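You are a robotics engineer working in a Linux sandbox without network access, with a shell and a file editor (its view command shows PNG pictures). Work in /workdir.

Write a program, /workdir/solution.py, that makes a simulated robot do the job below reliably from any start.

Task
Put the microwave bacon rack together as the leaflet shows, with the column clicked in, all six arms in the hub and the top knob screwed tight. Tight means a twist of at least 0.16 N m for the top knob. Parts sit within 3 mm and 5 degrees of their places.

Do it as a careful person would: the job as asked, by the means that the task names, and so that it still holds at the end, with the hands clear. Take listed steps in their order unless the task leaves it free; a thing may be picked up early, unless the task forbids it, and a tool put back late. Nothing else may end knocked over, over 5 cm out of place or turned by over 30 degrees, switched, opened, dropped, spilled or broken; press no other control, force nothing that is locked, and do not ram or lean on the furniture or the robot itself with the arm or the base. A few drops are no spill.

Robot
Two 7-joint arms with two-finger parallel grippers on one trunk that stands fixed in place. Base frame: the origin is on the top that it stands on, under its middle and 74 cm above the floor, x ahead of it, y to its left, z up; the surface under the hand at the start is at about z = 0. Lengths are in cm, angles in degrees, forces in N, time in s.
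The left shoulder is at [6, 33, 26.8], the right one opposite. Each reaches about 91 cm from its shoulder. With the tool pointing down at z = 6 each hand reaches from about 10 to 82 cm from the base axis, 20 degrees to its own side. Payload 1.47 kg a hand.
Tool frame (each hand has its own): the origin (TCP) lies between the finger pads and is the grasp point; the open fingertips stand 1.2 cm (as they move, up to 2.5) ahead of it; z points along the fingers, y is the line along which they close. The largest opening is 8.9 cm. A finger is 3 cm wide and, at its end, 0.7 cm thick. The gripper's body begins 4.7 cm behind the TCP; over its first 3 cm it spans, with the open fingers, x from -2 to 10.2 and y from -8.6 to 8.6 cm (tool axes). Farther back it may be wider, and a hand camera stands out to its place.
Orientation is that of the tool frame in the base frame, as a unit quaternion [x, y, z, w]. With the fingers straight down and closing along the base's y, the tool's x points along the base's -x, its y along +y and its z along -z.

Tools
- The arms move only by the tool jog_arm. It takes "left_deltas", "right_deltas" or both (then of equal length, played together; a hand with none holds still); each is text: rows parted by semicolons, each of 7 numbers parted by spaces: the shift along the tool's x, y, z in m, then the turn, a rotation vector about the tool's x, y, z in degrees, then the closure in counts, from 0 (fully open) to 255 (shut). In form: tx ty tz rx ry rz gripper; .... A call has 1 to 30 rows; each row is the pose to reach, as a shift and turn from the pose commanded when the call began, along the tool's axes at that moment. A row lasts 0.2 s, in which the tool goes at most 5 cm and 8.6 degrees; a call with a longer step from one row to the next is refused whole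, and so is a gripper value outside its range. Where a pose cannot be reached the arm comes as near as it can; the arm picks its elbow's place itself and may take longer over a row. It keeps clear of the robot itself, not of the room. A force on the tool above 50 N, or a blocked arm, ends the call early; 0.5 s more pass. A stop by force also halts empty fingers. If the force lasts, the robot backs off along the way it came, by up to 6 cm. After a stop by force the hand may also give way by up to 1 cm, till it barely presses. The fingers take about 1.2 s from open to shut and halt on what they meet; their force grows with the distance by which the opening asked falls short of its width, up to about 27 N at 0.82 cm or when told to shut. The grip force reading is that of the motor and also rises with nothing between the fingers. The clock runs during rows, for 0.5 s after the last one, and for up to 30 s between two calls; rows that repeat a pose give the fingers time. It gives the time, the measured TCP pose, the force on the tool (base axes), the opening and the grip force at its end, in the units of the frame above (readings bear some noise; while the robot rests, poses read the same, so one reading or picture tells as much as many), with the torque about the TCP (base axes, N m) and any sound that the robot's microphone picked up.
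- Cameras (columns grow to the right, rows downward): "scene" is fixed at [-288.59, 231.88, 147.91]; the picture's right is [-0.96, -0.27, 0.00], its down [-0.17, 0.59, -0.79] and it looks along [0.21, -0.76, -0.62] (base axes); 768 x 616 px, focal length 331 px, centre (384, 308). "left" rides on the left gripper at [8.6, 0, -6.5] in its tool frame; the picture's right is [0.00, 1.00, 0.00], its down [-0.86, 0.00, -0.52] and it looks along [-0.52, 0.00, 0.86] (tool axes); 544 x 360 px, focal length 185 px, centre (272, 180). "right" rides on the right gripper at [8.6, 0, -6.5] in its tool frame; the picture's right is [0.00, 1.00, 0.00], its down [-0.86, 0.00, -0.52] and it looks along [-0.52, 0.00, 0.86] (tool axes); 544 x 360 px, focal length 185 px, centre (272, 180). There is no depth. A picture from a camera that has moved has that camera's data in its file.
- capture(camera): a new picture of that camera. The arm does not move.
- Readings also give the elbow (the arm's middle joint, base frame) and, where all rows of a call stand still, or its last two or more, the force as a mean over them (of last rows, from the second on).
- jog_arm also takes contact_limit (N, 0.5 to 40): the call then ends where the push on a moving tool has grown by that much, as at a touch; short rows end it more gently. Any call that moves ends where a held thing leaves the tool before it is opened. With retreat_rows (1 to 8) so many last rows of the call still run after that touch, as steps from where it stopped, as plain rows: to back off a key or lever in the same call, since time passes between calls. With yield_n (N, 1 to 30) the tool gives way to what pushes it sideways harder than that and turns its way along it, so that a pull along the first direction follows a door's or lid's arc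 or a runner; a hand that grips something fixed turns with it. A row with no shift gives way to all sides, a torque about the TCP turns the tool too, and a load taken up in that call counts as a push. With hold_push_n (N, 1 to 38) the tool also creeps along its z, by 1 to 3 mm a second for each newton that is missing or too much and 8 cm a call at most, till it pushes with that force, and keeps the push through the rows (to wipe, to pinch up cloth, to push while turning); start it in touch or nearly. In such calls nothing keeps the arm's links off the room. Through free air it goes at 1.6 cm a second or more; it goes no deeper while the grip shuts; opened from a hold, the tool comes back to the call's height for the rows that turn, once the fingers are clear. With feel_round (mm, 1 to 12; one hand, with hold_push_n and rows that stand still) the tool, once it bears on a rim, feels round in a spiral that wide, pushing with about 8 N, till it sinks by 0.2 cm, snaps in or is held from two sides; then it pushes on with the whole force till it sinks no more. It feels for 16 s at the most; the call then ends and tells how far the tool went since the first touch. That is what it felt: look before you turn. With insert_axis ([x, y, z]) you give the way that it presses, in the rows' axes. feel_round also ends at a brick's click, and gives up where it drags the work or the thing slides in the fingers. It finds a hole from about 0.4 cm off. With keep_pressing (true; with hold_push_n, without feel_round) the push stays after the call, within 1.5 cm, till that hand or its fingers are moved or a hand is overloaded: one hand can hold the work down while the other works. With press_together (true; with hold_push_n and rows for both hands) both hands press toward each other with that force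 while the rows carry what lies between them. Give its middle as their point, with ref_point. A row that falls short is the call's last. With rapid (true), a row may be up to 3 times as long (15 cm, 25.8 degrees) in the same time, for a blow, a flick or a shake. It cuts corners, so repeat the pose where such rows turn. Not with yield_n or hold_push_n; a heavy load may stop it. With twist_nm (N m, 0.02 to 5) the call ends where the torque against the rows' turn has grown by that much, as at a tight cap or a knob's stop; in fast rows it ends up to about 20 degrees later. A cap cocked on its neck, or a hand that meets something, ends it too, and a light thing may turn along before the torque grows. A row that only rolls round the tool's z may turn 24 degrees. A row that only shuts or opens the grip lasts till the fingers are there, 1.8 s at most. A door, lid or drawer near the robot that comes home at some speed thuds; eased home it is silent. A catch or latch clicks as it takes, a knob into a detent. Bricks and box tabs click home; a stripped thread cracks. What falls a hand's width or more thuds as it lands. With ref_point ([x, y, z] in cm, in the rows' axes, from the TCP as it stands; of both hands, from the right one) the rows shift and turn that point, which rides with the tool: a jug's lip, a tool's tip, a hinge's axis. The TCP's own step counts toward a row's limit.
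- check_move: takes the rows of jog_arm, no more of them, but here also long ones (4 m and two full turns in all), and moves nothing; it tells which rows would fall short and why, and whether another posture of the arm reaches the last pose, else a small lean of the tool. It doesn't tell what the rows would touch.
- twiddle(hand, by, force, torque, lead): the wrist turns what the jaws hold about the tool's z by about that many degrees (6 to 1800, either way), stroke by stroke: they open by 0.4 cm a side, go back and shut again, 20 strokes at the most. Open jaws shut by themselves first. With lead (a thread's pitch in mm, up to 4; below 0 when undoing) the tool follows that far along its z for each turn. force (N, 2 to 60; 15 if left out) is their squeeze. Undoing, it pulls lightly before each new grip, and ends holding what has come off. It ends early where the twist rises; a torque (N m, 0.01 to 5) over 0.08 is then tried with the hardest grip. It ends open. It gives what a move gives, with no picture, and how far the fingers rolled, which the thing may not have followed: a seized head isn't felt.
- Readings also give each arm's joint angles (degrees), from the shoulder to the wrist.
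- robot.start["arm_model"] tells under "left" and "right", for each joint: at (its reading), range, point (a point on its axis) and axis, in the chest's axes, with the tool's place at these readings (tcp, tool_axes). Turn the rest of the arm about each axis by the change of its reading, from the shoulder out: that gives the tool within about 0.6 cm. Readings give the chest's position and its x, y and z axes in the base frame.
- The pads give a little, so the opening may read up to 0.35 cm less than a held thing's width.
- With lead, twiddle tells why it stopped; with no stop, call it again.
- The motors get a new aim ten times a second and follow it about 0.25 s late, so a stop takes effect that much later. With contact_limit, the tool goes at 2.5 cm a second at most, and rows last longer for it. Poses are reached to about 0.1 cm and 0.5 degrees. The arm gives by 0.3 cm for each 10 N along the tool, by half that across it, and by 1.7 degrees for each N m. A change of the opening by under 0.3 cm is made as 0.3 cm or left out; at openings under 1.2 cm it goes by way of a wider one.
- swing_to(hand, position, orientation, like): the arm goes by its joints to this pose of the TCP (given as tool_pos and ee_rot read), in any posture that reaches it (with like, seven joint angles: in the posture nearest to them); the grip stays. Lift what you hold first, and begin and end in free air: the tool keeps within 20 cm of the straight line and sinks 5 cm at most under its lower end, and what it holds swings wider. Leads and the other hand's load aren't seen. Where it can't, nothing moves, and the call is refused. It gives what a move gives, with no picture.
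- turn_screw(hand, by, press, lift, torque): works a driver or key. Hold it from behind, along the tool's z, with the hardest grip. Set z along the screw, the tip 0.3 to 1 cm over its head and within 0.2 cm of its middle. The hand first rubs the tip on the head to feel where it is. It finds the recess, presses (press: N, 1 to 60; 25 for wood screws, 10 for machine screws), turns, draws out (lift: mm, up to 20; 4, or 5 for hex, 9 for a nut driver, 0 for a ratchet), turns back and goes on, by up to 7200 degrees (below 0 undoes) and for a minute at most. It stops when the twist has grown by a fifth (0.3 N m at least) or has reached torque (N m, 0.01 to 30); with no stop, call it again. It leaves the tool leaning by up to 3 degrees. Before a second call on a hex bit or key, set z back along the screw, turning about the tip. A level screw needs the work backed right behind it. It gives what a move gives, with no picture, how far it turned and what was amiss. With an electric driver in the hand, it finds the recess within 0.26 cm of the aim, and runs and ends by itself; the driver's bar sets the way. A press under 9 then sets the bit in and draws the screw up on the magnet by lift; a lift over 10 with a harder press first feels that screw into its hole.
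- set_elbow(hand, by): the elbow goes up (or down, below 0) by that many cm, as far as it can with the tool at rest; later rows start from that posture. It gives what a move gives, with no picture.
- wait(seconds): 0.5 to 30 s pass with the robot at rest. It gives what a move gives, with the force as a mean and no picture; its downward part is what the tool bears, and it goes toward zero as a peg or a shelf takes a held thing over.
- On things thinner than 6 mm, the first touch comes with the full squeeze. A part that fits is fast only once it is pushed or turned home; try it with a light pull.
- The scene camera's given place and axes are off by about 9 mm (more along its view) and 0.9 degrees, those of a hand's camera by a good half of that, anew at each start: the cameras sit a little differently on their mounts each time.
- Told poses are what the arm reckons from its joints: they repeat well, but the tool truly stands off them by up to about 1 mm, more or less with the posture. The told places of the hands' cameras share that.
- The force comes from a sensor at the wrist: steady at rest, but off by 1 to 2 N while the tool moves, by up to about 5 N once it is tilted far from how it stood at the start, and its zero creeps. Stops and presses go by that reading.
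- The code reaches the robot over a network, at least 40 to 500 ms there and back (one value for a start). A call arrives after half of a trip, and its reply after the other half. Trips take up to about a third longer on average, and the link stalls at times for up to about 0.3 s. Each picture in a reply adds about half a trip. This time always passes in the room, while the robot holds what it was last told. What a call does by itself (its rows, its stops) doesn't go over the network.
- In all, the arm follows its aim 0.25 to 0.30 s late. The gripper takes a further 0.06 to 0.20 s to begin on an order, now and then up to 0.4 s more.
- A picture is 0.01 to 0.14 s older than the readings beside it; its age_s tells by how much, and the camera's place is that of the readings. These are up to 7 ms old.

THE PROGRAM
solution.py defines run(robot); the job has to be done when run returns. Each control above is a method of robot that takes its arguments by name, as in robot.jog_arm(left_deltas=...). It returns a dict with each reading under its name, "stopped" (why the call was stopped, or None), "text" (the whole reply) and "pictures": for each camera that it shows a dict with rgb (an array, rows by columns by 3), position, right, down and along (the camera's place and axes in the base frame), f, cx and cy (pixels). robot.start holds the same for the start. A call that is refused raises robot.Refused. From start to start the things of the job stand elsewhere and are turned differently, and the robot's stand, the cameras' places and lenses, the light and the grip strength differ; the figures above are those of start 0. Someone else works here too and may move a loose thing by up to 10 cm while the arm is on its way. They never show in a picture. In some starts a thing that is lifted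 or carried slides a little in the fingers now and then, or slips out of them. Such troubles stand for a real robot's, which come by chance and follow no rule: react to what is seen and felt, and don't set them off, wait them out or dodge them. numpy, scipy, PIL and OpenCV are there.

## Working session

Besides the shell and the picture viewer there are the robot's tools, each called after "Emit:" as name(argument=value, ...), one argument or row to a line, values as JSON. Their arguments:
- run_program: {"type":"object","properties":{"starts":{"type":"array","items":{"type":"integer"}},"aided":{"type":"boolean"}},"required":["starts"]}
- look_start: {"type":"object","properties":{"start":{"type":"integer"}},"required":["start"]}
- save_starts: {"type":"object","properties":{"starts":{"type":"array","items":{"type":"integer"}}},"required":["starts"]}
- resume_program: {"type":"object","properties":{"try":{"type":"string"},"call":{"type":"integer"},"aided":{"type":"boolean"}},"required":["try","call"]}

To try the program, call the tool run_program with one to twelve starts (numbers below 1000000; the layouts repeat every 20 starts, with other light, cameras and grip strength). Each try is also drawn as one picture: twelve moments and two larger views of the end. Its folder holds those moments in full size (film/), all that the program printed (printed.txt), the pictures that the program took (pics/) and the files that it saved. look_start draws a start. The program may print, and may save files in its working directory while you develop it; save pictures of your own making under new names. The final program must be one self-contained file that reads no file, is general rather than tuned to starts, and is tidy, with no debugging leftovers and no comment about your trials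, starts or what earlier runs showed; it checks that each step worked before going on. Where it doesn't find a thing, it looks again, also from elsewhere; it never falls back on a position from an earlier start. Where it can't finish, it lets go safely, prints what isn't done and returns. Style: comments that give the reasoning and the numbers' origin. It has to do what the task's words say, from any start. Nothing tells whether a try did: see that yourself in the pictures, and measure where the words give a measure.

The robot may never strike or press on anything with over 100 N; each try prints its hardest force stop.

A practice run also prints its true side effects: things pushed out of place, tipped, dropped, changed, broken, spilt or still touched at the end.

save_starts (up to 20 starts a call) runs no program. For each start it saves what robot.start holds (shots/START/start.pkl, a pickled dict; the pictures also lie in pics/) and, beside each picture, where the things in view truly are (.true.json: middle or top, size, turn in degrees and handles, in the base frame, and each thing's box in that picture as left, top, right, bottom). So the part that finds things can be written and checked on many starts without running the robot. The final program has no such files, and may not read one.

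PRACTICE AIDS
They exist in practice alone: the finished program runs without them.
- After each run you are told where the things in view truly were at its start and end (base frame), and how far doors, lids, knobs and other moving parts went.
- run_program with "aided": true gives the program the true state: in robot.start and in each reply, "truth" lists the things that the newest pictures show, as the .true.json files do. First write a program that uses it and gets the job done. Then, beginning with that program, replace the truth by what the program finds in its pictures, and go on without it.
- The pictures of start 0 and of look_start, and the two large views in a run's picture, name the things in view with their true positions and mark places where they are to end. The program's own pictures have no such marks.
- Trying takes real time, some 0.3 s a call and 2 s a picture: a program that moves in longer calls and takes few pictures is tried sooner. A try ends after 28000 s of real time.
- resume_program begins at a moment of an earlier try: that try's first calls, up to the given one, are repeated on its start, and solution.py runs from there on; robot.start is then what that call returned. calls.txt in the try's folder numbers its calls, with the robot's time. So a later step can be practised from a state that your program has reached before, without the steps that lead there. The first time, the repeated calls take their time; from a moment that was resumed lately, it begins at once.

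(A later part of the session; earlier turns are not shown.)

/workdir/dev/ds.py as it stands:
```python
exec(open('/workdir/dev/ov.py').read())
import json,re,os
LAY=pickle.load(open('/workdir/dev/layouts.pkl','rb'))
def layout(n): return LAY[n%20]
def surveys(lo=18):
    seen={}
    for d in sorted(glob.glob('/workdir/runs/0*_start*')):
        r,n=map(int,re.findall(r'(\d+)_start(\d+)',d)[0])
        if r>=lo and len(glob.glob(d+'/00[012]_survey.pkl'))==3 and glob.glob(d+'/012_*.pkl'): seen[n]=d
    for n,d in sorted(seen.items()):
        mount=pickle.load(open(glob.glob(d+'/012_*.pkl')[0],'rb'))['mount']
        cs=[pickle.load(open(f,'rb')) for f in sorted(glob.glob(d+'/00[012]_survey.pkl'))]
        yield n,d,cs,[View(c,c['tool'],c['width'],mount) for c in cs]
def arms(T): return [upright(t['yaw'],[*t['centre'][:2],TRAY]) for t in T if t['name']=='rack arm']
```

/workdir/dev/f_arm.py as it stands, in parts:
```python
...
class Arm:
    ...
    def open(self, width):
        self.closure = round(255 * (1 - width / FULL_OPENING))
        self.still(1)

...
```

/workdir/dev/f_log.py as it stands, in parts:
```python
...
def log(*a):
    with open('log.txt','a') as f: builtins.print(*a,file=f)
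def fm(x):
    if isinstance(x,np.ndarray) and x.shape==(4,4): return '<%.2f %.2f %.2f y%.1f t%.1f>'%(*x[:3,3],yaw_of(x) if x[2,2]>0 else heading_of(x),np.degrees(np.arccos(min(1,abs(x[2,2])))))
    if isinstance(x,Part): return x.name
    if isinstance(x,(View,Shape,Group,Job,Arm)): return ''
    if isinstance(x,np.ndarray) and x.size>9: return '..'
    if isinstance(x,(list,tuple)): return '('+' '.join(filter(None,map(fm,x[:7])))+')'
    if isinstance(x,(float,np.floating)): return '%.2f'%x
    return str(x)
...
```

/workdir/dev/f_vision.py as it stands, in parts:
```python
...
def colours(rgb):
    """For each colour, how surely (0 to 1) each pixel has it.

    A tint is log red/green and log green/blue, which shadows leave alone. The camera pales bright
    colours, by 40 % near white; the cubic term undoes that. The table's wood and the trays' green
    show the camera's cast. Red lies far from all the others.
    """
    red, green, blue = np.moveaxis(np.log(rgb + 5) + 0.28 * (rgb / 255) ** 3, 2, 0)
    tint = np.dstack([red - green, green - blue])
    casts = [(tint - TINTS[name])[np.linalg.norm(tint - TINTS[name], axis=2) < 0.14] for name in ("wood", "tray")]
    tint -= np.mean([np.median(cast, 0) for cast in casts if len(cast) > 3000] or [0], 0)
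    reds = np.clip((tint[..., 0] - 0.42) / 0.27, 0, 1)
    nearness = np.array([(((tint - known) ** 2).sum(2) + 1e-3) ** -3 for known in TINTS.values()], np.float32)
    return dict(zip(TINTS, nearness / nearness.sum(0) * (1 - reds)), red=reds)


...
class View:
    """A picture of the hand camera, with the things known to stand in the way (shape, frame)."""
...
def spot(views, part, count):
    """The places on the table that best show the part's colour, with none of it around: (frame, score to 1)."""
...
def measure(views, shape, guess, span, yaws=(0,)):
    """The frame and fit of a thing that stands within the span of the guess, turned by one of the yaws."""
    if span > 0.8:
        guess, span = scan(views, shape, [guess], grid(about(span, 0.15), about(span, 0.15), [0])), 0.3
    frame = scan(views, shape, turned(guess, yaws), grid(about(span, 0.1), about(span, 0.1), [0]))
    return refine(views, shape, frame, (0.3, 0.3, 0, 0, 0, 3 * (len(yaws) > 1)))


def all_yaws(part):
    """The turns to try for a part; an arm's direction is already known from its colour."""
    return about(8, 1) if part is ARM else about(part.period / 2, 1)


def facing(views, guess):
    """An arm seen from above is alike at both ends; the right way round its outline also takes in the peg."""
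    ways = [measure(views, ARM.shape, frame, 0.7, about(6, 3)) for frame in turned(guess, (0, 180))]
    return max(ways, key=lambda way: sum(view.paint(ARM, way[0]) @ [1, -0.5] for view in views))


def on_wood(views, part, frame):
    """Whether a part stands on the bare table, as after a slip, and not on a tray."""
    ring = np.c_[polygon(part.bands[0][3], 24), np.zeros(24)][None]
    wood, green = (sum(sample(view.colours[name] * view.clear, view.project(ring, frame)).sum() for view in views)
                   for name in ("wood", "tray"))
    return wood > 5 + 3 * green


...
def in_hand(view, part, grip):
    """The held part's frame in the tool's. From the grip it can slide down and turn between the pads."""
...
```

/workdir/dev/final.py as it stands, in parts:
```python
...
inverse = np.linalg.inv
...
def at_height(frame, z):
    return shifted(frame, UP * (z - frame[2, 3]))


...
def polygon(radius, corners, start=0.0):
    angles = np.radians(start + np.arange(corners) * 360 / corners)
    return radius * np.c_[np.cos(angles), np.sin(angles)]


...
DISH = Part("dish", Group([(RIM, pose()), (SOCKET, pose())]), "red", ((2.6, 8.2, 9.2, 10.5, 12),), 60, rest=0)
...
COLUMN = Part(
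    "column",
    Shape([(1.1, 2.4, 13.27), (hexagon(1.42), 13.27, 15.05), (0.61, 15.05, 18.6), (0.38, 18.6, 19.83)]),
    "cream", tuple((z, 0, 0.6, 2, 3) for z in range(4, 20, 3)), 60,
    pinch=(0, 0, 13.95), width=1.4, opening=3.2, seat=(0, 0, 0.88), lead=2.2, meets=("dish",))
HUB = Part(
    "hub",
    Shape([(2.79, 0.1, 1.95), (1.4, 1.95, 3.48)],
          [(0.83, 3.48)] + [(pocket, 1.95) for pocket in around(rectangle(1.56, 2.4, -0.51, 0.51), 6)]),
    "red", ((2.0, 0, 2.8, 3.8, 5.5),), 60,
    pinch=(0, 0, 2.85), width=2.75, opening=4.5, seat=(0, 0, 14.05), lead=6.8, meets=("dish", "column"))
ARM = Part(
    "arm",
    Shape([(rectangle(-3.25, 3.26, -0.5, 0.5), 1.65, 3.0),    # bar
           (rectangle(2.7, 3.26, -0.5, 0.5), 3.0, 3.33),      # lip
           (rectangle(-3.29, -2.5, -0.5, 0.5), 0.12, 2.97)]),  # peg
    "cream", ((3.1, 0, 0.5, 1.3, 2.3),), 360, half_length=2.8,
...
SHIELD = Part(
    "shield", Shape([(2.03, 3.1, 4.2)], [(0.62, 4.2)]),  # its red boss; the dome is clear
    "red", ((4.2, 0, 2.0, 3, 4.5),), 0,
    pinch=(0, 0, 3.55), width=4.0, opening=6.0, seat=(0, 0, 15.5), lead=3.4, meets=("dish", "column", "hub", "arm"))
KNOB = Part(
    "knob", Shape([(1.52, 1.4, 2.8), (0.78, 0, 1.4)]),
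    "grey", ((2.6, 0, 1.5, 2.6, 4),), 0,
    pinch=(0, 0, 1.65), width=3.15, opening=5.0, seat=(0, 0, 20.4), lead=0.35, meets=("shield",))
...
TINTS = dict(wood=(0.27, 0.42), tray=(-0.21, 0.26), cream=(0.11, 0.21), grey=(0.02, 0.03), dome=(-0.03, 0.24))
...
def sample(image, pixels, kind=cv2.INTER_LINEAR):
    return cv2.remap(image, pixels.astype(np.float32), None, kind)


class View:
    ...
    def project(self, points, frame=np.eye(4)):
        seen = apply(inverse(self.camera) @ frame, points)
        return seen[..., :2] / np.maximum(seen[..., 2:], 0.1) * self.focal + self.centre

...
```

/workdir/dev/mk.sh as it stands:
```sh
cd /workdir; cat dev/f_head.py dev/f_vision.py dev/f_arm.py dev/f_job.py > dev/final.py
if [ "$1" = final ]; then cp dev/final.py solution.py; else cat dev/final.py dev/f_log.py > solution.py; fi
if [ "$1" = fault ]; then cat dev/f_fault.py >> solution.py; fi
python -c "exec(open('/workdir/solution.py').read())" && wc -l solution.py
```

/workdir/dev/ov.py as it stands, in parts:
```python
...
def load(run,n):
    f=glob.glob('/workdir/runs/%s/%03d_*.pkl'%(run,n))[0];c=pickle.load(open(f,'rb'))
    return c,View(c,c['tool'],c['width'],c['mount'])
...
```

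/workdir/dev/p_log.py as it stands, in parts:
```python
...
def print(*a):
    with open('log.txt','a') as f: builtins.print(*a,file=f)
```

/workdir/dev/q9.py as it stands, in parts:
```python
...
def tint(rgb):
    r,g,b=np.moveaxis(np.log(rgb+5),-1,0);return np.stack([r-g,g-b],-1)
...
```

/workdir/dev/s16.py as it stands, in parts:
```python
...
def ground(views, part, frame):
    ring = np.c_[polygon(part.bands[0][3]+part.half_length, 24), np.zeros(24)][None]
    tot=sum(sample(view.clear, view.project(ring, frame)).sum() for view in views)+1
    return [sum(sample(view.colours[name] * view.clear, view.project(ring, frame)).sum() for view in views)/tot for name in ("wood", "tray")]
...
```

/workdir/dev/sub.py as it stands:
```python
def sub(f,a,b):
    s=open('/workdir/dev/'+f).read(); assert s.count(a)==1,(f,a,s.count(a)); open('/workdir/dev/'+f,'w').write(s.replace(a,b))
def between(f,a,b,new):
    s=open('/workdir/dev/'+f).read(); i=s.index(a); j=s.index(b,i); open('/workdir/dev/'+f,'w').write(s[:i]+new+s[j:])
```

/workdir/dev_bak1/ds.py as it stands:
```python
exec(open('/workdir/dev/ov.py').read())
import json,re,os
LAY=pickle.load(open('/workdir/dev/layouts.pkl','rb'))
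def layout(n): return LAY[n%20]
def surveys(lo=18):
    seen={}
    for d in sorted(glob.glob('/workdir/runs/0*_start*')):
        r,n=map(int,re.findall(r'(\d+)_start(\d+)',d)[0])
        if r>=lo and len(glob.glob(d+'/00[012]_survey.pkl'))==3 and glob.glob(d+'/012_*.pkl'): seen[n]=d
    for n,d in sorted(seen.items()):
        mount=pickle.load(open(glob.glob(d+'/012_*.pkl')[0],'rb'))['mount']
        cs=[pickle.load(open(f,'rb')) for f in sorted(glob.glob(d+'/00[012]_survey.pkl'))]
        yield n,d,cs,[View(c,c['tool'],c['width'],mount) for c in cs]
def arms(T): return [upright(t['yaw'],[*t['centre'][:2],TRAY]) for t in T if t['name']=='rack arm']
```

View /workdir/dev/o.png

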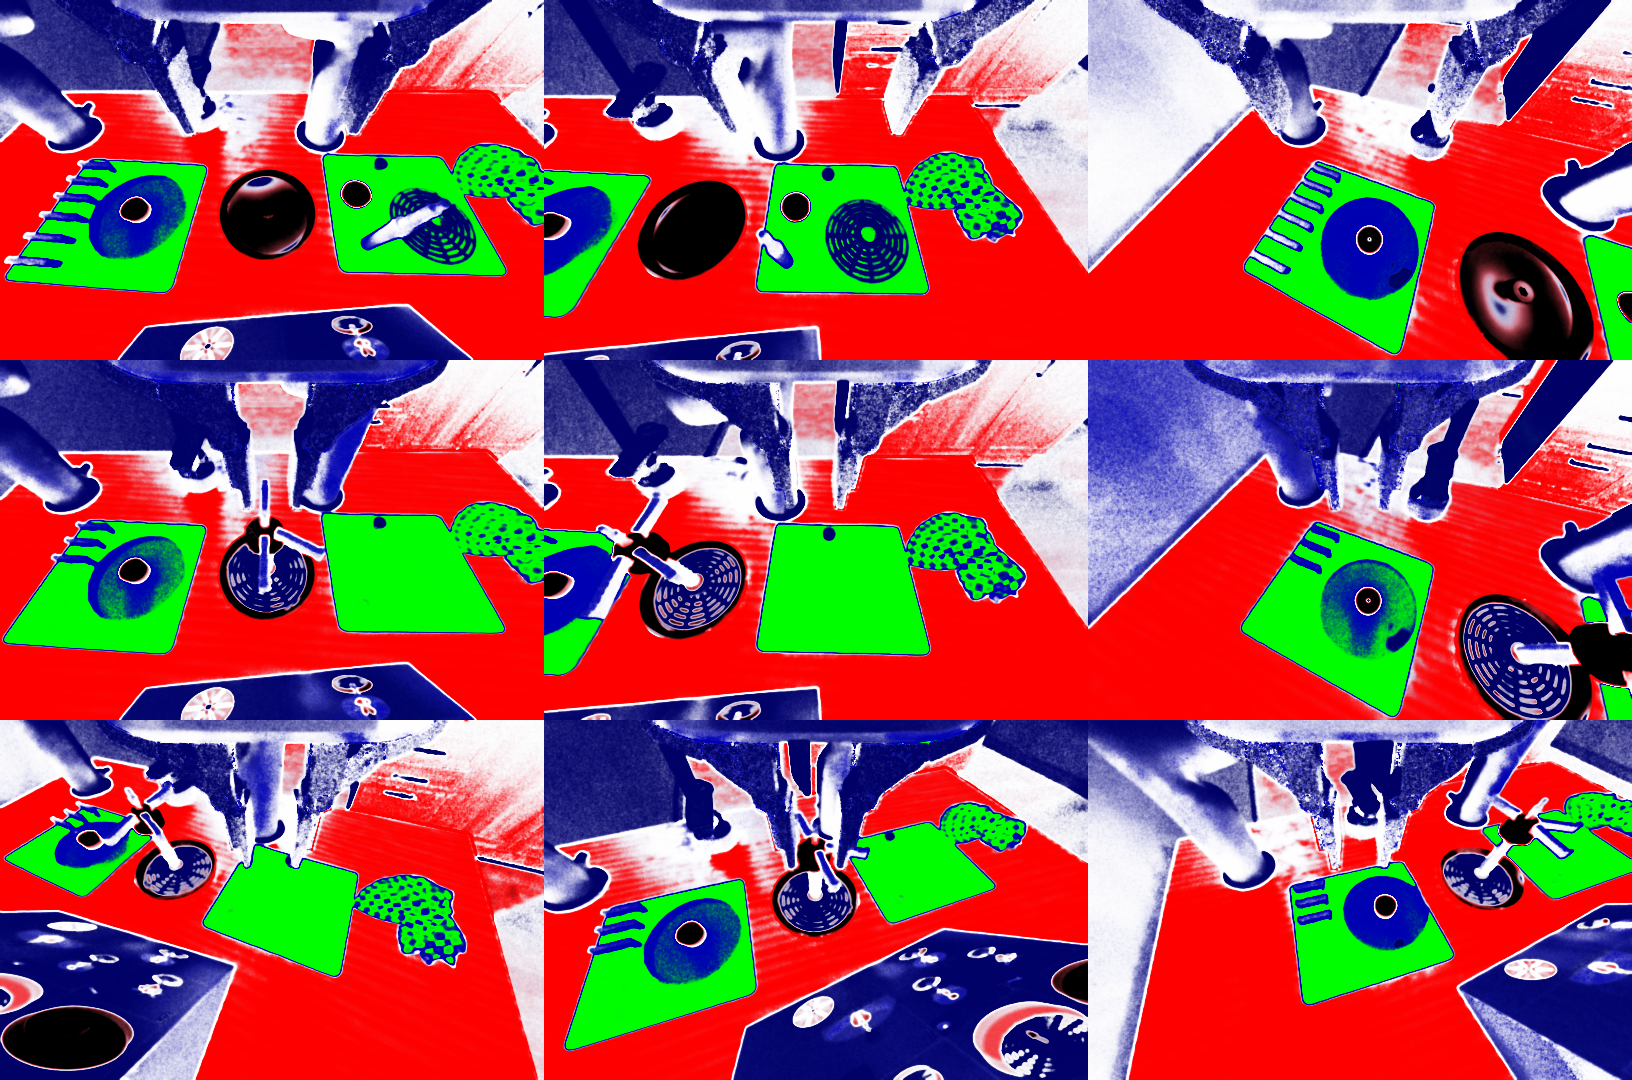

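```bash
cd /workdir; export OMP_NUM_THREADS=1; cat dev/s16.py | head -40; cat > dev/s24.py <<'E'
exec(open('/workdir/dev/ds.py').read())
def tints(rgb):
    red, green, blue = np.moveaxis(np.log(rgb + 5) + 0.28 * (rgb / 255) ** 3, 2, 0)
    return np.dstack([red - green, green - blue])
def cast(tint,radii):
    tot=np.zeros(2);t=tint.copy()
    for r in radii:
        casts = [(t - TINTS[name])[np.linalg.norm(t - TINTS[name], axis=2) < r] for name in ("wood", "tray")]
        d=np.mean([np.median(c, 0) for c in casts if len(c) > 3000] or [0], 0);t-=d;tot+=d
    return tot,[np.median(c,0)+tot-d for c in casts]
rows=[]
for n,d,cs,V in surveys():
    v=V[2];t=tints(v.rgb)
    c1,_=cast(t,[0.14]);c3,parts=cast(t,[0.14,0.12,0.1,0.08])
    P=np.vstack([v.project(np.array([[x,0,3.0] for x in np.arange(-2.5,2.5,.3)]),a) for a in arms(layout(n))])[None]
    a=np.median(sample(t.astype(np.float32),P)[0],0)
    rows.append(np.r_[n,c1,c3,a-c1,a-c3,parts[0]-parts[1],np.median(sample(v.rgb,P)[0][:,1])])
rows=np.array(rows)
o=np.argsort(-np.abs(rows[:,1:3]-rows[:,3:5]).max(1))
np.set_printoptions(precision=3)
print(rows[o[:10]]);print(len(rows));print(rows.mean(0));print(rows.std(0));print(rows.min(0));print(rows.max(0))
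E
python dev/s24.py
```

```text
exec(open('/workdir/dev/ds.py').read())
NAMES={'grate':'round grate','column':'rack column','hub':'rack hub','arm':'rack arm','shield':'splatter shield','knob':'top knob','dish':'drip dish'}
def ground(views, part, frame):
    ring = np.c_[polygon(part.bands[0][3]+part.half_length, 24), np.zeros(24)][None]
    tot=sum(sample(view.clear, view.project(ring, frame)).sum() for view in views)+1
    return [sum(sample(view.colours[name] * view.clear, view.project(ring, frame)).sum() for view in views)/tot for name in ("wood", "tray")]
res=[]
for n,d,cs,views in surveys():
    if n%2!=int(sys.argv[1]): continue
    for part in PARTS.values():
        T=[upright(t['yaw'],[*t['centre'][:2],TRAY]) for t in layout(n) if t['name']==NAMES[part.name]]
        for frame,score in spot(views,part,len(T)+2):
            if score<0.3: continue
            gr=ground(views,part,frame)
            frame = at_height(frame, 0) if on_wood(views, part, frame) else frame
            frame, fit = facing(views, frame) if part is ARM else measure(views, part.shape, frame, 0.8, all_yaws(part)[::3])
            t=min(T,key=lambda t:apart(t,frame))
            res.append((n,part.name,apart(t,frame),abs(wrap(yaw_of(t)-yaw_of(frame))),score,fit,*gr,*frame[:3,3]))
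pickle.dump(res,open('/tmp/s16_%s.pkl'%sys.argv[1],'wb'))
[[ 69.     -0.072  -0.059  -0.128  -0.068   0.04    0.194   0.096   0.203  -0.016  -0.004 146.552]
 [ 42.     -0.043  -0.085  -0.082  -0.088   0.065   0.212   0.104   0.214   0.002   0.009 176.901]
 [ 67.     -0.029  -0.047  -0.052  -0.043   0.067   0.199   0.091   0.195   0.01   -0.001 219.732]
 [ 61.     -0.062  -0.06   -0.077  -0.06    0.106   0.218   0.121   0.219   0.011  -0.004 148.279]
 [ 46.     -0.052  -0.064  -0.064  -0.063   0.098   0.211   0.111   0.21    0.001   0.003 192.416]
 [ 41.     -0.046  -0.041  -0.053  -0.041   0.11    0.225   0.117   0.224  -0.006  -0.008 129.552]
 [ 43.     -0.029  -0.024  -0.036  -0.022   0.101   0.209   0.107   0.207   0.039  -0.005 193.404]
 [ 71.     -0.034  -0.037  -0.041  -0.035   0.089   0.209   0.095   0.207  -0.023  -0.011 125.514]
 [ 81.     -0.057  -0.051  -0.062  -0.052   0.108   0.216   0.114   0.217  -0.008  -0.002 127.348]
 [ 30.      0.047   0.043   0.049   0.048   0.08    0.194   0.078   0.19   -0.017  -0.001 128.407]]
72
[ 43.569  -0.004  -0.014  -0.007  -0.014   0.101   0.212   0.104   0.211  -0.008  -0.001 150.511]
[22.794  0.035  0.037  0.04   0.038  0.012  0.01   0.009  0.01   0.014  0.008 24.933]
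[  0.     -0.072  -0.085  -0.128  -0.088   0.04    0.19    0.078   0.19   -0.037  -0.015 102.356]
[ 85.      0.076   0.063   0.08    0.066   0.117   0.232   0.121   0.231   0.039   0.045 219.732]
```

```bash
cd /workdir; export OMP_NUM_THREADS=1 OPENBLAS_NUM_THREADS=1; cat dev/sub.py; python - <<'E'
exec(open('dev/sub.py').read())
sub('dev/f_vision.py','''    casts = [(tint - TINTS[name])[np.linalg.norm(tint - TINTS[name], axis=2) < 0.14] for name in ("wood", "tray")]
    tint -= np.mean([np.median(cast, 0) for cast in casts if len(cast) > 3000] or [0], 0)
''','''    for radius in (0.14, 0.14, 0.11, 0.08):  # closing in, since a cast may be as large as the first radius
        offsets = [tint[::2, ::2] - TINTS[name] for name in ("wood", "tray")]
        casts = [offset[np.linalg.norm(offset, axis=2) < radius] for offset in offsets]
        tint -= np.mean([np.median(cast, 0) for cast in casts if len(cast) > 700] or [0], 0)
''')
E
sh dev/mk.sh; (python dev/s16.py 0 & python dev/s16.py 1; wait); cat dev/s17.py
```

```text
def sub(f,a,b):
    s=open('/workdir/dev/'+f).read(); assert s.count(a)==1,(f,a,s.count(a)); open('/workdir/dev/'+f,'w').write(s.replace(a,b))
def between(f,a,b,new):
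    s=open('/workdir/dev/'+f).read(); i=s.index(a); j=s.index(b,i); open('/workdir/dev/'+f,'w').write(s[:i]+new+s[j:])
1347 solution.py
import pickle,numpy as np
np.set_printoptions(precision=2,suppress=True,linewidth=190)
R=sum([pickle.load(open('/tmp/s16_%d.pkl'%k,'rb')) for k in(0,1)],[])
for p in('dish','grate','column','hub','arm','shield','knob'):
    a=np.array([(r[0],*r[2:]) for r in R if r[1]==p]);ok=a[:,1]<1.5;m=a[:,3]*a[:,4]
    print(p,'true',ok.sum(),'score',np.percentile(a[ok,3],[0,5,50]),'fit',np.percentile(a[ok,4],[0,5,50]),'merit',np.percentile(m[ok],[0,5,50]),'wood',np.percentile(a[ok,5],[0,50,100]),'tray',np.percentile(a[ok,6],[0,5,50]),'err',a[ok,1].max().round(2))
    if p=='arm': print('  flipped',a[ok&(a[:,2]>20)][:,[0,2,3,4,7,8]])
    for r in a[~ok][np.argsort(-m[~ok])[:6]]: print('   false',r,(r[3]*r[4]).round(2))Traceback (most recent call last):
  File "<stdin>", line 2, in <module>
  File "<string>", line 2, in sub
FileNotFoundError: [Errno 2] No such file or directory: '/workdir/dev/dev/f_vision.py'
```

```bash
cd /workdir; export OMP_NUM_THREADS=1 OPENBLAS_NUM_THREADS=1; python - <<'E'
exec(open('dev/sub.py').read())
sub('f_vision.py','''    casts = [(tint - TINTS[name])[np.linalg.norm(tint - TINTS[name], axis=2) < 0.14] for name in ("wood", "tray")]
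    tint -= np.mean([np.median(cast, 0) for cast in casts if len(cast) > 3000] or [0], 0)
''','''    for radius in (0.14, 0.14, 0.11, 0.08):  # closing in, since a cast may be as large as the first radius
        offsets = [tint[::2, ::2] - TINTS[name] for name in ("wood", "tray")]
        casts = [offset[np.linalg.norm(offset, axis=2) < radius] for offset in offsets]
        tint -= np.mean([np.median(cast, 0) for cast in casts if len(cast) > 700] or [0], 0)
''')
E
sh dev/mk.sh; time (python dev/s16.py 0 & python dev/s16.py 1; wait); python dev/s17.py
```

```text
1349 solution.py
dish true 72 score [0.82 0.87 0.92] fit [0.87 0.9  0.98] merit [0.72 0.8  0.89] wood [0.54 0.57 0.74] tray [0. 0. 0.] err 0.31
grate true 72 score [0.48 0.5  0.56] fit [0.58 0.65 0.82] merit [0.34 0.35 0.46] wood [0.   0.   0.02] tray [0.64 0.74 0.81] err 0.63
   false [67.    2.19 80.75  0.38  0.43  0.    0.59 32.45 55.7   0.45] 0.16
   false [ 56.     2.18 105.08   0.31   0.47   0.01   0.6   34.01  58.1    0.45] 0.14
   false [74.    2.26 99.71  0.32  0.43  0.    0.6  33.65 52.59  0.45] 0.13
   false [58.    2.37 78.31  0.31  0.42  0.    0.62 33.77 59.13  0.45] 0.13
   false [67.    2.31 68.38  0.31  0.42  0.    0.5  33.32 54.18  0.45] 0.13
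   false [76.    2.34 80.93  0.31  0.42  0.01  0.63 33.79 59.03  0.45] 0.13
column true 72 score [0.59 0.63 0.69] fit [0.66 0.68 0.82] merit [0.44 0.46 0.56] wood [0.   0.   0.03] tray [0.68 0.69 0.72] err 0.2
   false [ 63.    23.13 112.     0.4    0.53   0.57   0.    46.28  18.3    0.  ] 0.21
   false [ 11.    22.25 108.03   0.36   0.53   0.58   0.    45.69  18.42   0.  ] 0.19
   false [83.   23.16 92.07  0.37  0.5   0.54  0.   46.22 18.23  0.  ] 0.19
   false [23.   23.   92.65  0.41  0.46  0.58  0.   46.06 18.32  0.  ] 0.19
   false [ 65.    16.32 108.45   0.31   0.6    0.08   0.    44.24  34.46   0.45] 0.18
   false [ 25.    31.66 117.66   0.35   0.52   0.56   0.    41.42  14.1    0.  ] 0.18
hub true 72 score [0.79 0.82 0.86] fit [0.74 0.78 0.89] merit [0.63 0.65 0.77] wood [0.   0.02 0.05] tray [0.57 0.63 0.72] err 0.35
   false [56.   45.99 58.62  0.56  0.32  0.03  0.   30.02 -1.28  0.45] 0.18
   false [ 85.    45.   105.19   0.57   0.31   0.01   0.    21.18  -0.29   0.45] 0.18
   false [25.   45.12 71.19  0.58  0.3   0.02  0.   21.35 -0.41  0.45] 0.18
   false [28.   48.03 94.75  0.57  0.29  0.03  0.   26.86 -8.31  0.45] 0.17
   false [ 55.    45.59  81.25   0.59   0.28   0.     0.    30.94 -15.88   0.45] 0.16
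   false [22.   44.47 85.37  0.51  0.32  0.03  0.   34.13 -4.62  0.45] 0.16
arm true 436 score [0.49 0.7  0.81] fit [0.44 0.75 0.88] merit [0.23 0.59 0.71] wood [0.   0.   0.23] tray [0.31 0.39 0.5 ] err 1.5
  flipped [[ 10.   179.98   0.54   0.89  36.54 -19.13]
 [ 22.   179.01   0.52   0.55  27.01 -16.32]]
   false [ 70.     2.08   0.18   0.54   0.95   0.39   0.28  36.22 -22.56   0.45] 0.51
   false [ 49.     1.64 179.43   0.54   0.9    0.21   0.55  38.19 -19.26   0.45] 0.49
   false [ 62.     1.56 179.77   0.52   0.93   0.     0.55  38.95 -16.94   0.45] 0.48
   false [ 24.     2.66   0.26   0.49   0.92   0.44   0.28  43.22 -19.56   0.45] 0.45
   false [ 67.     1.71 178.86   0.51   0.87   0.     0.56  36.46 -15.49   0.45] 0.45
   false [ 42.     2.71   0.5    0.49   0.89   0.26   0.27  38.82 -21.21   0.45] 0.44
shield true 72 score [0.85 0.86 0.89] fit [0.9  0.95 0.99] merit [0.8  0.85 0.88] wood [0.01 0.03 0.05] tray [0. 0. 0.] err 0.62
   false [ 47.    43.13 103.     0.84   0.63   0.02   0.48  31.62  41.18   0.45] 0.53
   false [56.   44.89 85.    0.82  0.63  0.01  0.51 31.67 44.08  0.45] 0.52
   false [53.   44.64 91.    0.83  0.6   0.03  0.49 30.69 38.42  0.45] 0.5
   false [13.   44.62 91.    0.81  0.61  0.02  0.48 30.76 38.4   0.45] 0.5
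   false [ 67.    42.99 103.     0.82   0.59   0.03   0.49  31.8   41.05   0.45] 0.49
   false [31.   48.33 92.    0.84  0.58  0.04  0.48 27.05 39.03  0.45] 0.49
knob true 72 score [0.73 0.79 0.82] fit [0.74 0.78 0.88] merit [0.61 0.64 0.72] wood [0. 0. 0.] tray [0.75 0.76 0.78] err 0.29
   false [61.   15.28 90.    0.73  0.52  0.51  0.   12.58 32.33  0.  ] 0.38
   false [ 61.    78.33  90.     0.76   0.5    0.53   0.    11.9  -31.57   0.  ] 0.38
   false [10.   15.26 90.    0.72  0.52  0.48  0.   12.75 32.28  0.  ] 0.37
   false [56.   22.56 90.    0.74  0.5   0.5   0.   11.28 32.41  0.  ] 0.37
   false [43.   15.9  91.    0.74  0.48  0.4   0.   11.78 31.6   0.  ] 0.36
   false [ 83.    78.68  91.     0.71   0.5    0.53   0.    11.74 -32.06   0.  ] 0.36
real	3m59.874s
user	7m24.933s
sys	0m1.944s
```

```bash
cd /workdir; export OMP_NUM_THREADS=1 OPENBLAS_NUM_THREADS=1; python - <<'E'
exec(open('dev/sub.py').read())
between('f_vision.py','def on_wood(','def in_hand(','''def ground(views, part, frame):
    """The shares of bare wood and of tray on a ring round a part's foot."""
    ring = np.c_[polygon(part.bands[0][3] + part.half_length, 24), np.zeros(24)][None]
    seen, wood, green = (sum(sample(view.clear * view.colours.get(name, 1), view.project(ring, frame)).sum()
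                             for view in views) for name in (None, "wood", "tray"))
    return wood / (seen + 1), green / (seen + 1)


def find(views, part, count=1):
    """The frames of up to so many such parts, the surest first."""
    found = []
    for frame, score in spot(views, part, count + 3):
        wood, green = ground(views, part, frame)
        if score > 0.3 and (green > 0.2 or part.colour != "cream"):  # column and arms stand only in the trays' holders
            frame = at_height(frame, 0) if wood > 0.1 + 3 * green else frame
            yaws = all_yaws(part)[::3]
            frame, fit = facing(views, frame) if part is ARM else measure(views, part.shape, frame, 0.8, yaws)
            found.append((score * fit, frame))
    frames, room = [], (3 + 2 * part.half_length, 3)
    for merit, frame in sorted(found, key=lambda entry: -entry[0]):
        if merit > 0.25 and all((np.abs((inverse(other) @ frame)[:2, 3]) > room).any() for other in frames):
            frames.append(frame)
    return frames[:count]


''')
E
sh dev/mk.sh; grep -n "on_wood" dev/f_*.py; cat > dev/s25.py <<'E'
exec(open('/workdir/dev/ds.py').read())
R='031_start69'
for ns in ((0,1,2),(49,50,51),(52,53,54,55,56)):
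    cs=[load(R,n)[0] for n in ns]; mount=load(R,12)[0]['mount']
    V=[View(c,c['tool'],c['width'],mount) for c in cs]
    for p in (ARM,COLUMN,HUB,KNOB,SHIELD,DISH): print(ns,p.name,[fm(f) for f in find(V,p,6 if p is ARM else 1)])
E
python dev/s25.py; grep -n -v "^ *measure\|in_hand\|^ *pic" runs/031_start77/log.txt | cut -c1-200 | sed -n '/arm 4/,/arm 2/p'
```

```text
1349 solution.py
(0, 1, 2) arm ['<34.04 -20.62 0.45 y-93.9 t0.0>', '<38.03 -20.85 0.45 y-93.6 t0.0>', '<30.04 -20.37 0.45 y-94.2 t0.0>', '<22.06 -19.88 0.45 y-93.9 t0.0>', '<26.05 -20.14 0.45 y-94.0 t0.0>', '<18.06 -19.62 0.45 y-93.8 t0.0>']
(0, 1, 2) column ['<34.91 37.10 0.45 y18.4 t0.0>']
(0, 1, 2) hub ['<24.39 38.02 0.45 y28.9 t0.0>']
(0, 1, 2) knob ['<17.34 44.96 0.45 y0.0 t0.0>']
(0, 1, 2) shield ['<28.99 -5.98 0.45 y0.0 t0.0>']
(0, 1, 2) dish ['<28.17 19.20 0.00 y5.7 t0.0>']
(49, 50, 51) arm ['<22.09 -19.88 0.45 y-94.1 t0.0>', '<18.10 -19.59 0.45 y-94.1 t0.0>', '<26.07 -20.12 0.45 y-94.2 t0.0>']
(49, 50, 51) column []
(49, 50, 51) hub []
(49, 50, 51) knob ['<17.33 44.97 0.45 y0.0 t0.0>']
(49, 50, 51) shield ['<29.01 -5.97 0.45 y0.0 t0.0>']
(49, 50, 51) dish ['<28.23 19.24 0.00 y-5.9 t0.0>']
(52, 53, 54, 55, 56) arm ['<26.04 -20.14 0.45 y-93.5 t0.0>', '<22.03 -19.91 0.45 y-93.6 t0.0>', '<18.05 -19.65 0.45 y-94.0 t0.0>']
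(52, 53, 54, 55, 56) column []
(52, 53, 54, 55, 56) hub []
(52, 53, 54, 55, 56) knob ['<17.38 44.94 0.45 y0.0 t0.0>']
(52, 53, 54, 55, 56) shield ['<28.97 -6.00 0.45 y0.0 t0.0>']
(52, 53, 54, 55, 56) dish ['<28.30 19.19 0.00 y-21.3 t0.0>']
151:>fit (arm 4)
160: take (arm <29.31 -26.12 0.45 y-84.5 t0.0>)  -> None <29.15 -24.73 4.83 y-83.9 t0.0> F[-0.4  0.2 -0.5] T-0.01 w0.99 
167: line_up (arm 4)  -> <22.08 10.25 18.84 y-102.0 t4.3> <22.09 10.25 22.12 y-102.4 t4.5> F[-0.2  0.6 -0.8] T0.00 w0.99 
168:  press (6.00 4)  -> None <22.13 10.19 20.46 y-102.4 t4.6> F[-0.7  0.4  6.1] T-0.01 w0.99 
169: lower (<22.08 10.25 18.84 y-102.0 t4.3>)  -> 1.62 <22.13 10.19 20.46 y-102.4 t4.6> F[-0.7  0.4  6.1] T-0.01 w0.99 
176: line_up (arm 4)  -> <22.10 10.22 18.84 y-102.0 t4.2> <22.11 10.24 22.20 y-102.1 t4.5> F[-0.3  0.4 -0.6] T-0.01 w0.99 
177:  press (6.00 4)  -> None <22.17 10.16 20.46 y-102.2 t4.6> F[-0.5  0.1  5.2] T-0.01 w0.99 
178: lower (<22.10 10.22 18.84 y-102.0 t4.2>)  -> 1.62 <22.17 10.16 20.46 y-102.2 t4.6> F[-0.5  0.1  5.2] T-0.01 w0.99 
179:   TEXT the left tool went since the first touch: [0.03, 0.26, -1.56]
180:   TEXT stopped in row 5 (left hand): it sank and bears again, or is held from two sides; the commanded pose is now the measured one
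181: press (8 5) {'feel_round': 3} -> None <22.17 10.42 18.90 y-102.0 t4.4> F[-0.7  0.6  0.4] T0.00 w0.99 STOP
182: lower (<22.10 10.22 18.84 y-102.0 t4.2>)  -> 0.06 <22.18 10.42 18.90 y-102.0 t4.5> F[-0.7  0.7  0.5] T-0.01 w0.99 STOP
185: inspect (arm 4)  -> (<21.83 8.87 14.35 y-101.9 t3.0> 0.09) twist -0.1
186:>fit (arm 2)
```

```bash
cd /workdir; sed -n 151,186p runs/031_start77/log.txt | cut -c1-220; grep -h "line_up (arm" runs/0{28,31}*/log.txt | sed 's/.*-> *<[^>]* t\([0-9.]*\)>.*/\1/' | sort -n | tail -12 | tr '\n' ' '
```

```text
>fit (arm 4)
  pic 47
  measure <29.33 -26.25 0.45 y-83.6 t0.0> moved 0.13 0.8 fit 0.98
  pic 48
  measure <29.29 -26.22 0.45 y-84.0 t0.0> moved 0.05 -0.3 fit 0.96
  measure <29.29 -26.22 0.45 y-84.0 t0.0> moved 0.00 -0.0 fit 0.96
  measure <29.27 -25.99 0.45 y96.1 t0.0> moved 0.23 0.0 fit 0.92
  pic 49
  measure <29.32 -26.32 0.45 y-83.9 t0.0> moved 0.10 -0.0 fit 0.79
 take (arm <29.31 -26.12 0.45 y-84.5 t0.0>)  -> None <29.15 -24.73 4.83 y-83.9 t0.0> F[-0.4  0.2 -0.5] T-0.01 w0.99 
  pic 50
  in_hand (arm <-1.42 -0.00 4.30 y0.0 t0.0>)  -> <-1.22 -0.00 4.52 y0.0 t4.5> 
  measure <22.79 13.48 0.00 y18.3 t0.0> moved 0.08 0.1 fit 0.81
  pic 51
  in_hand (arm <-1.42 -0.00 4.30 y0.0 t0.0>)  -> <-1.22 -0.00 4.52 y0.0 t4.2> 
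  measure <22.77 13.51 0.00 y18.2 t0.0> moved 0.03 0.0 fit 0.72
 line_up (arm 4)  -> <22.08 10.25 18.84 y-102.0 t4.3> <22.09 10.25 22.12 y-102.4 t4.5> F[-0.2  0.6 -0.8] T0.00 w0.99 
  press (6.00 4)  -> None <22.13 10.19 20.46 y-102.4 t4.6> F[-0.7  0.4  6.1] T-0.01 w0.99 
 lower (<22.08 10.25 18.84 y-102.0 t4.3>)  -> 1.62 <22.13 10.19 20.46 y-102.4 t4.6> F[-0.7  0.4  6.1] T-0.01 w0.99 
  pic 52
  in_hand (arm <-1.42 -0.00 4.30 y0.0 t0.0>)  -> <-1.22 -0.00 4.52 y0.0 t4.5> 
  measure <22.77 13.53 0.00 y18.4 t0.0> moved 0.02 0.1 fit 0.82
  pic 53
  in_hand (arm <-1.42 -0.00 4.30 y0.0 t0.0>)  -> <-1.22 -0.00 4.52 y0.0 t4.3> 
  measure <22.80 13.48 0.00 y18.0 t0.0> moved 0.06 -0.2 fit 0.70
 line_up (arm 4)  -> <22.10 10.22 18.84 y-102.0 t4.2> <22.11 10.24 22.20 y-102.1 t4.5> F[-0.3  0.4 -0.6] T-0.01 w0.99 
  press (6.00 4)  -> None <22.17 10.16 20.46 y-102.2 t4.6> F[-0.5  0.1  5.2] T-0.01 w0.99 
 lower (<22.10 10.22 18.84 y-102.0 t4.2>)  -> 1.62 <22.17 10.16 20.46 y-102.2 t4.6> F[-0.5  0.1  5.2] T-0.01 w0.99 
   TEXT the left tool went since the first touch: [0.03, 0.26, -1.56]
   TEXT stopped in row 5 (left hand): it sank and bears again, or is held from two sides; the commanded pose is now the measured one
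 press (8 5) {'feel_round': 3} -> None <22.17 10.42 18.90 y-102.0 t4.4> F[-0.7  0.6  0.4] T0.00 w0.99 STOP
 lower (<22.10 10.22 18.84 y-102.0 t4.2>)  -> 0.06 <22.18 10.42 18.90 y-102.0 t4.5> F[-0.7  0.7  0.5] T-0.01 w0.99 STOP
  pic 54
  measure <22.77 13.57 0.00 y18.4 t0.0> moved 0.09 0.1 fit 0.69
 inspect (arm 4)  -> (<21.83 8.87 14.35 y-101.9 t3.0> 0.09) twist -0.1
>fit (arm 2)
3.7 3.8 4.0 4.1 4.1 4.2 4.3 4.5 4.7 5.7 7.3 7.5 
```

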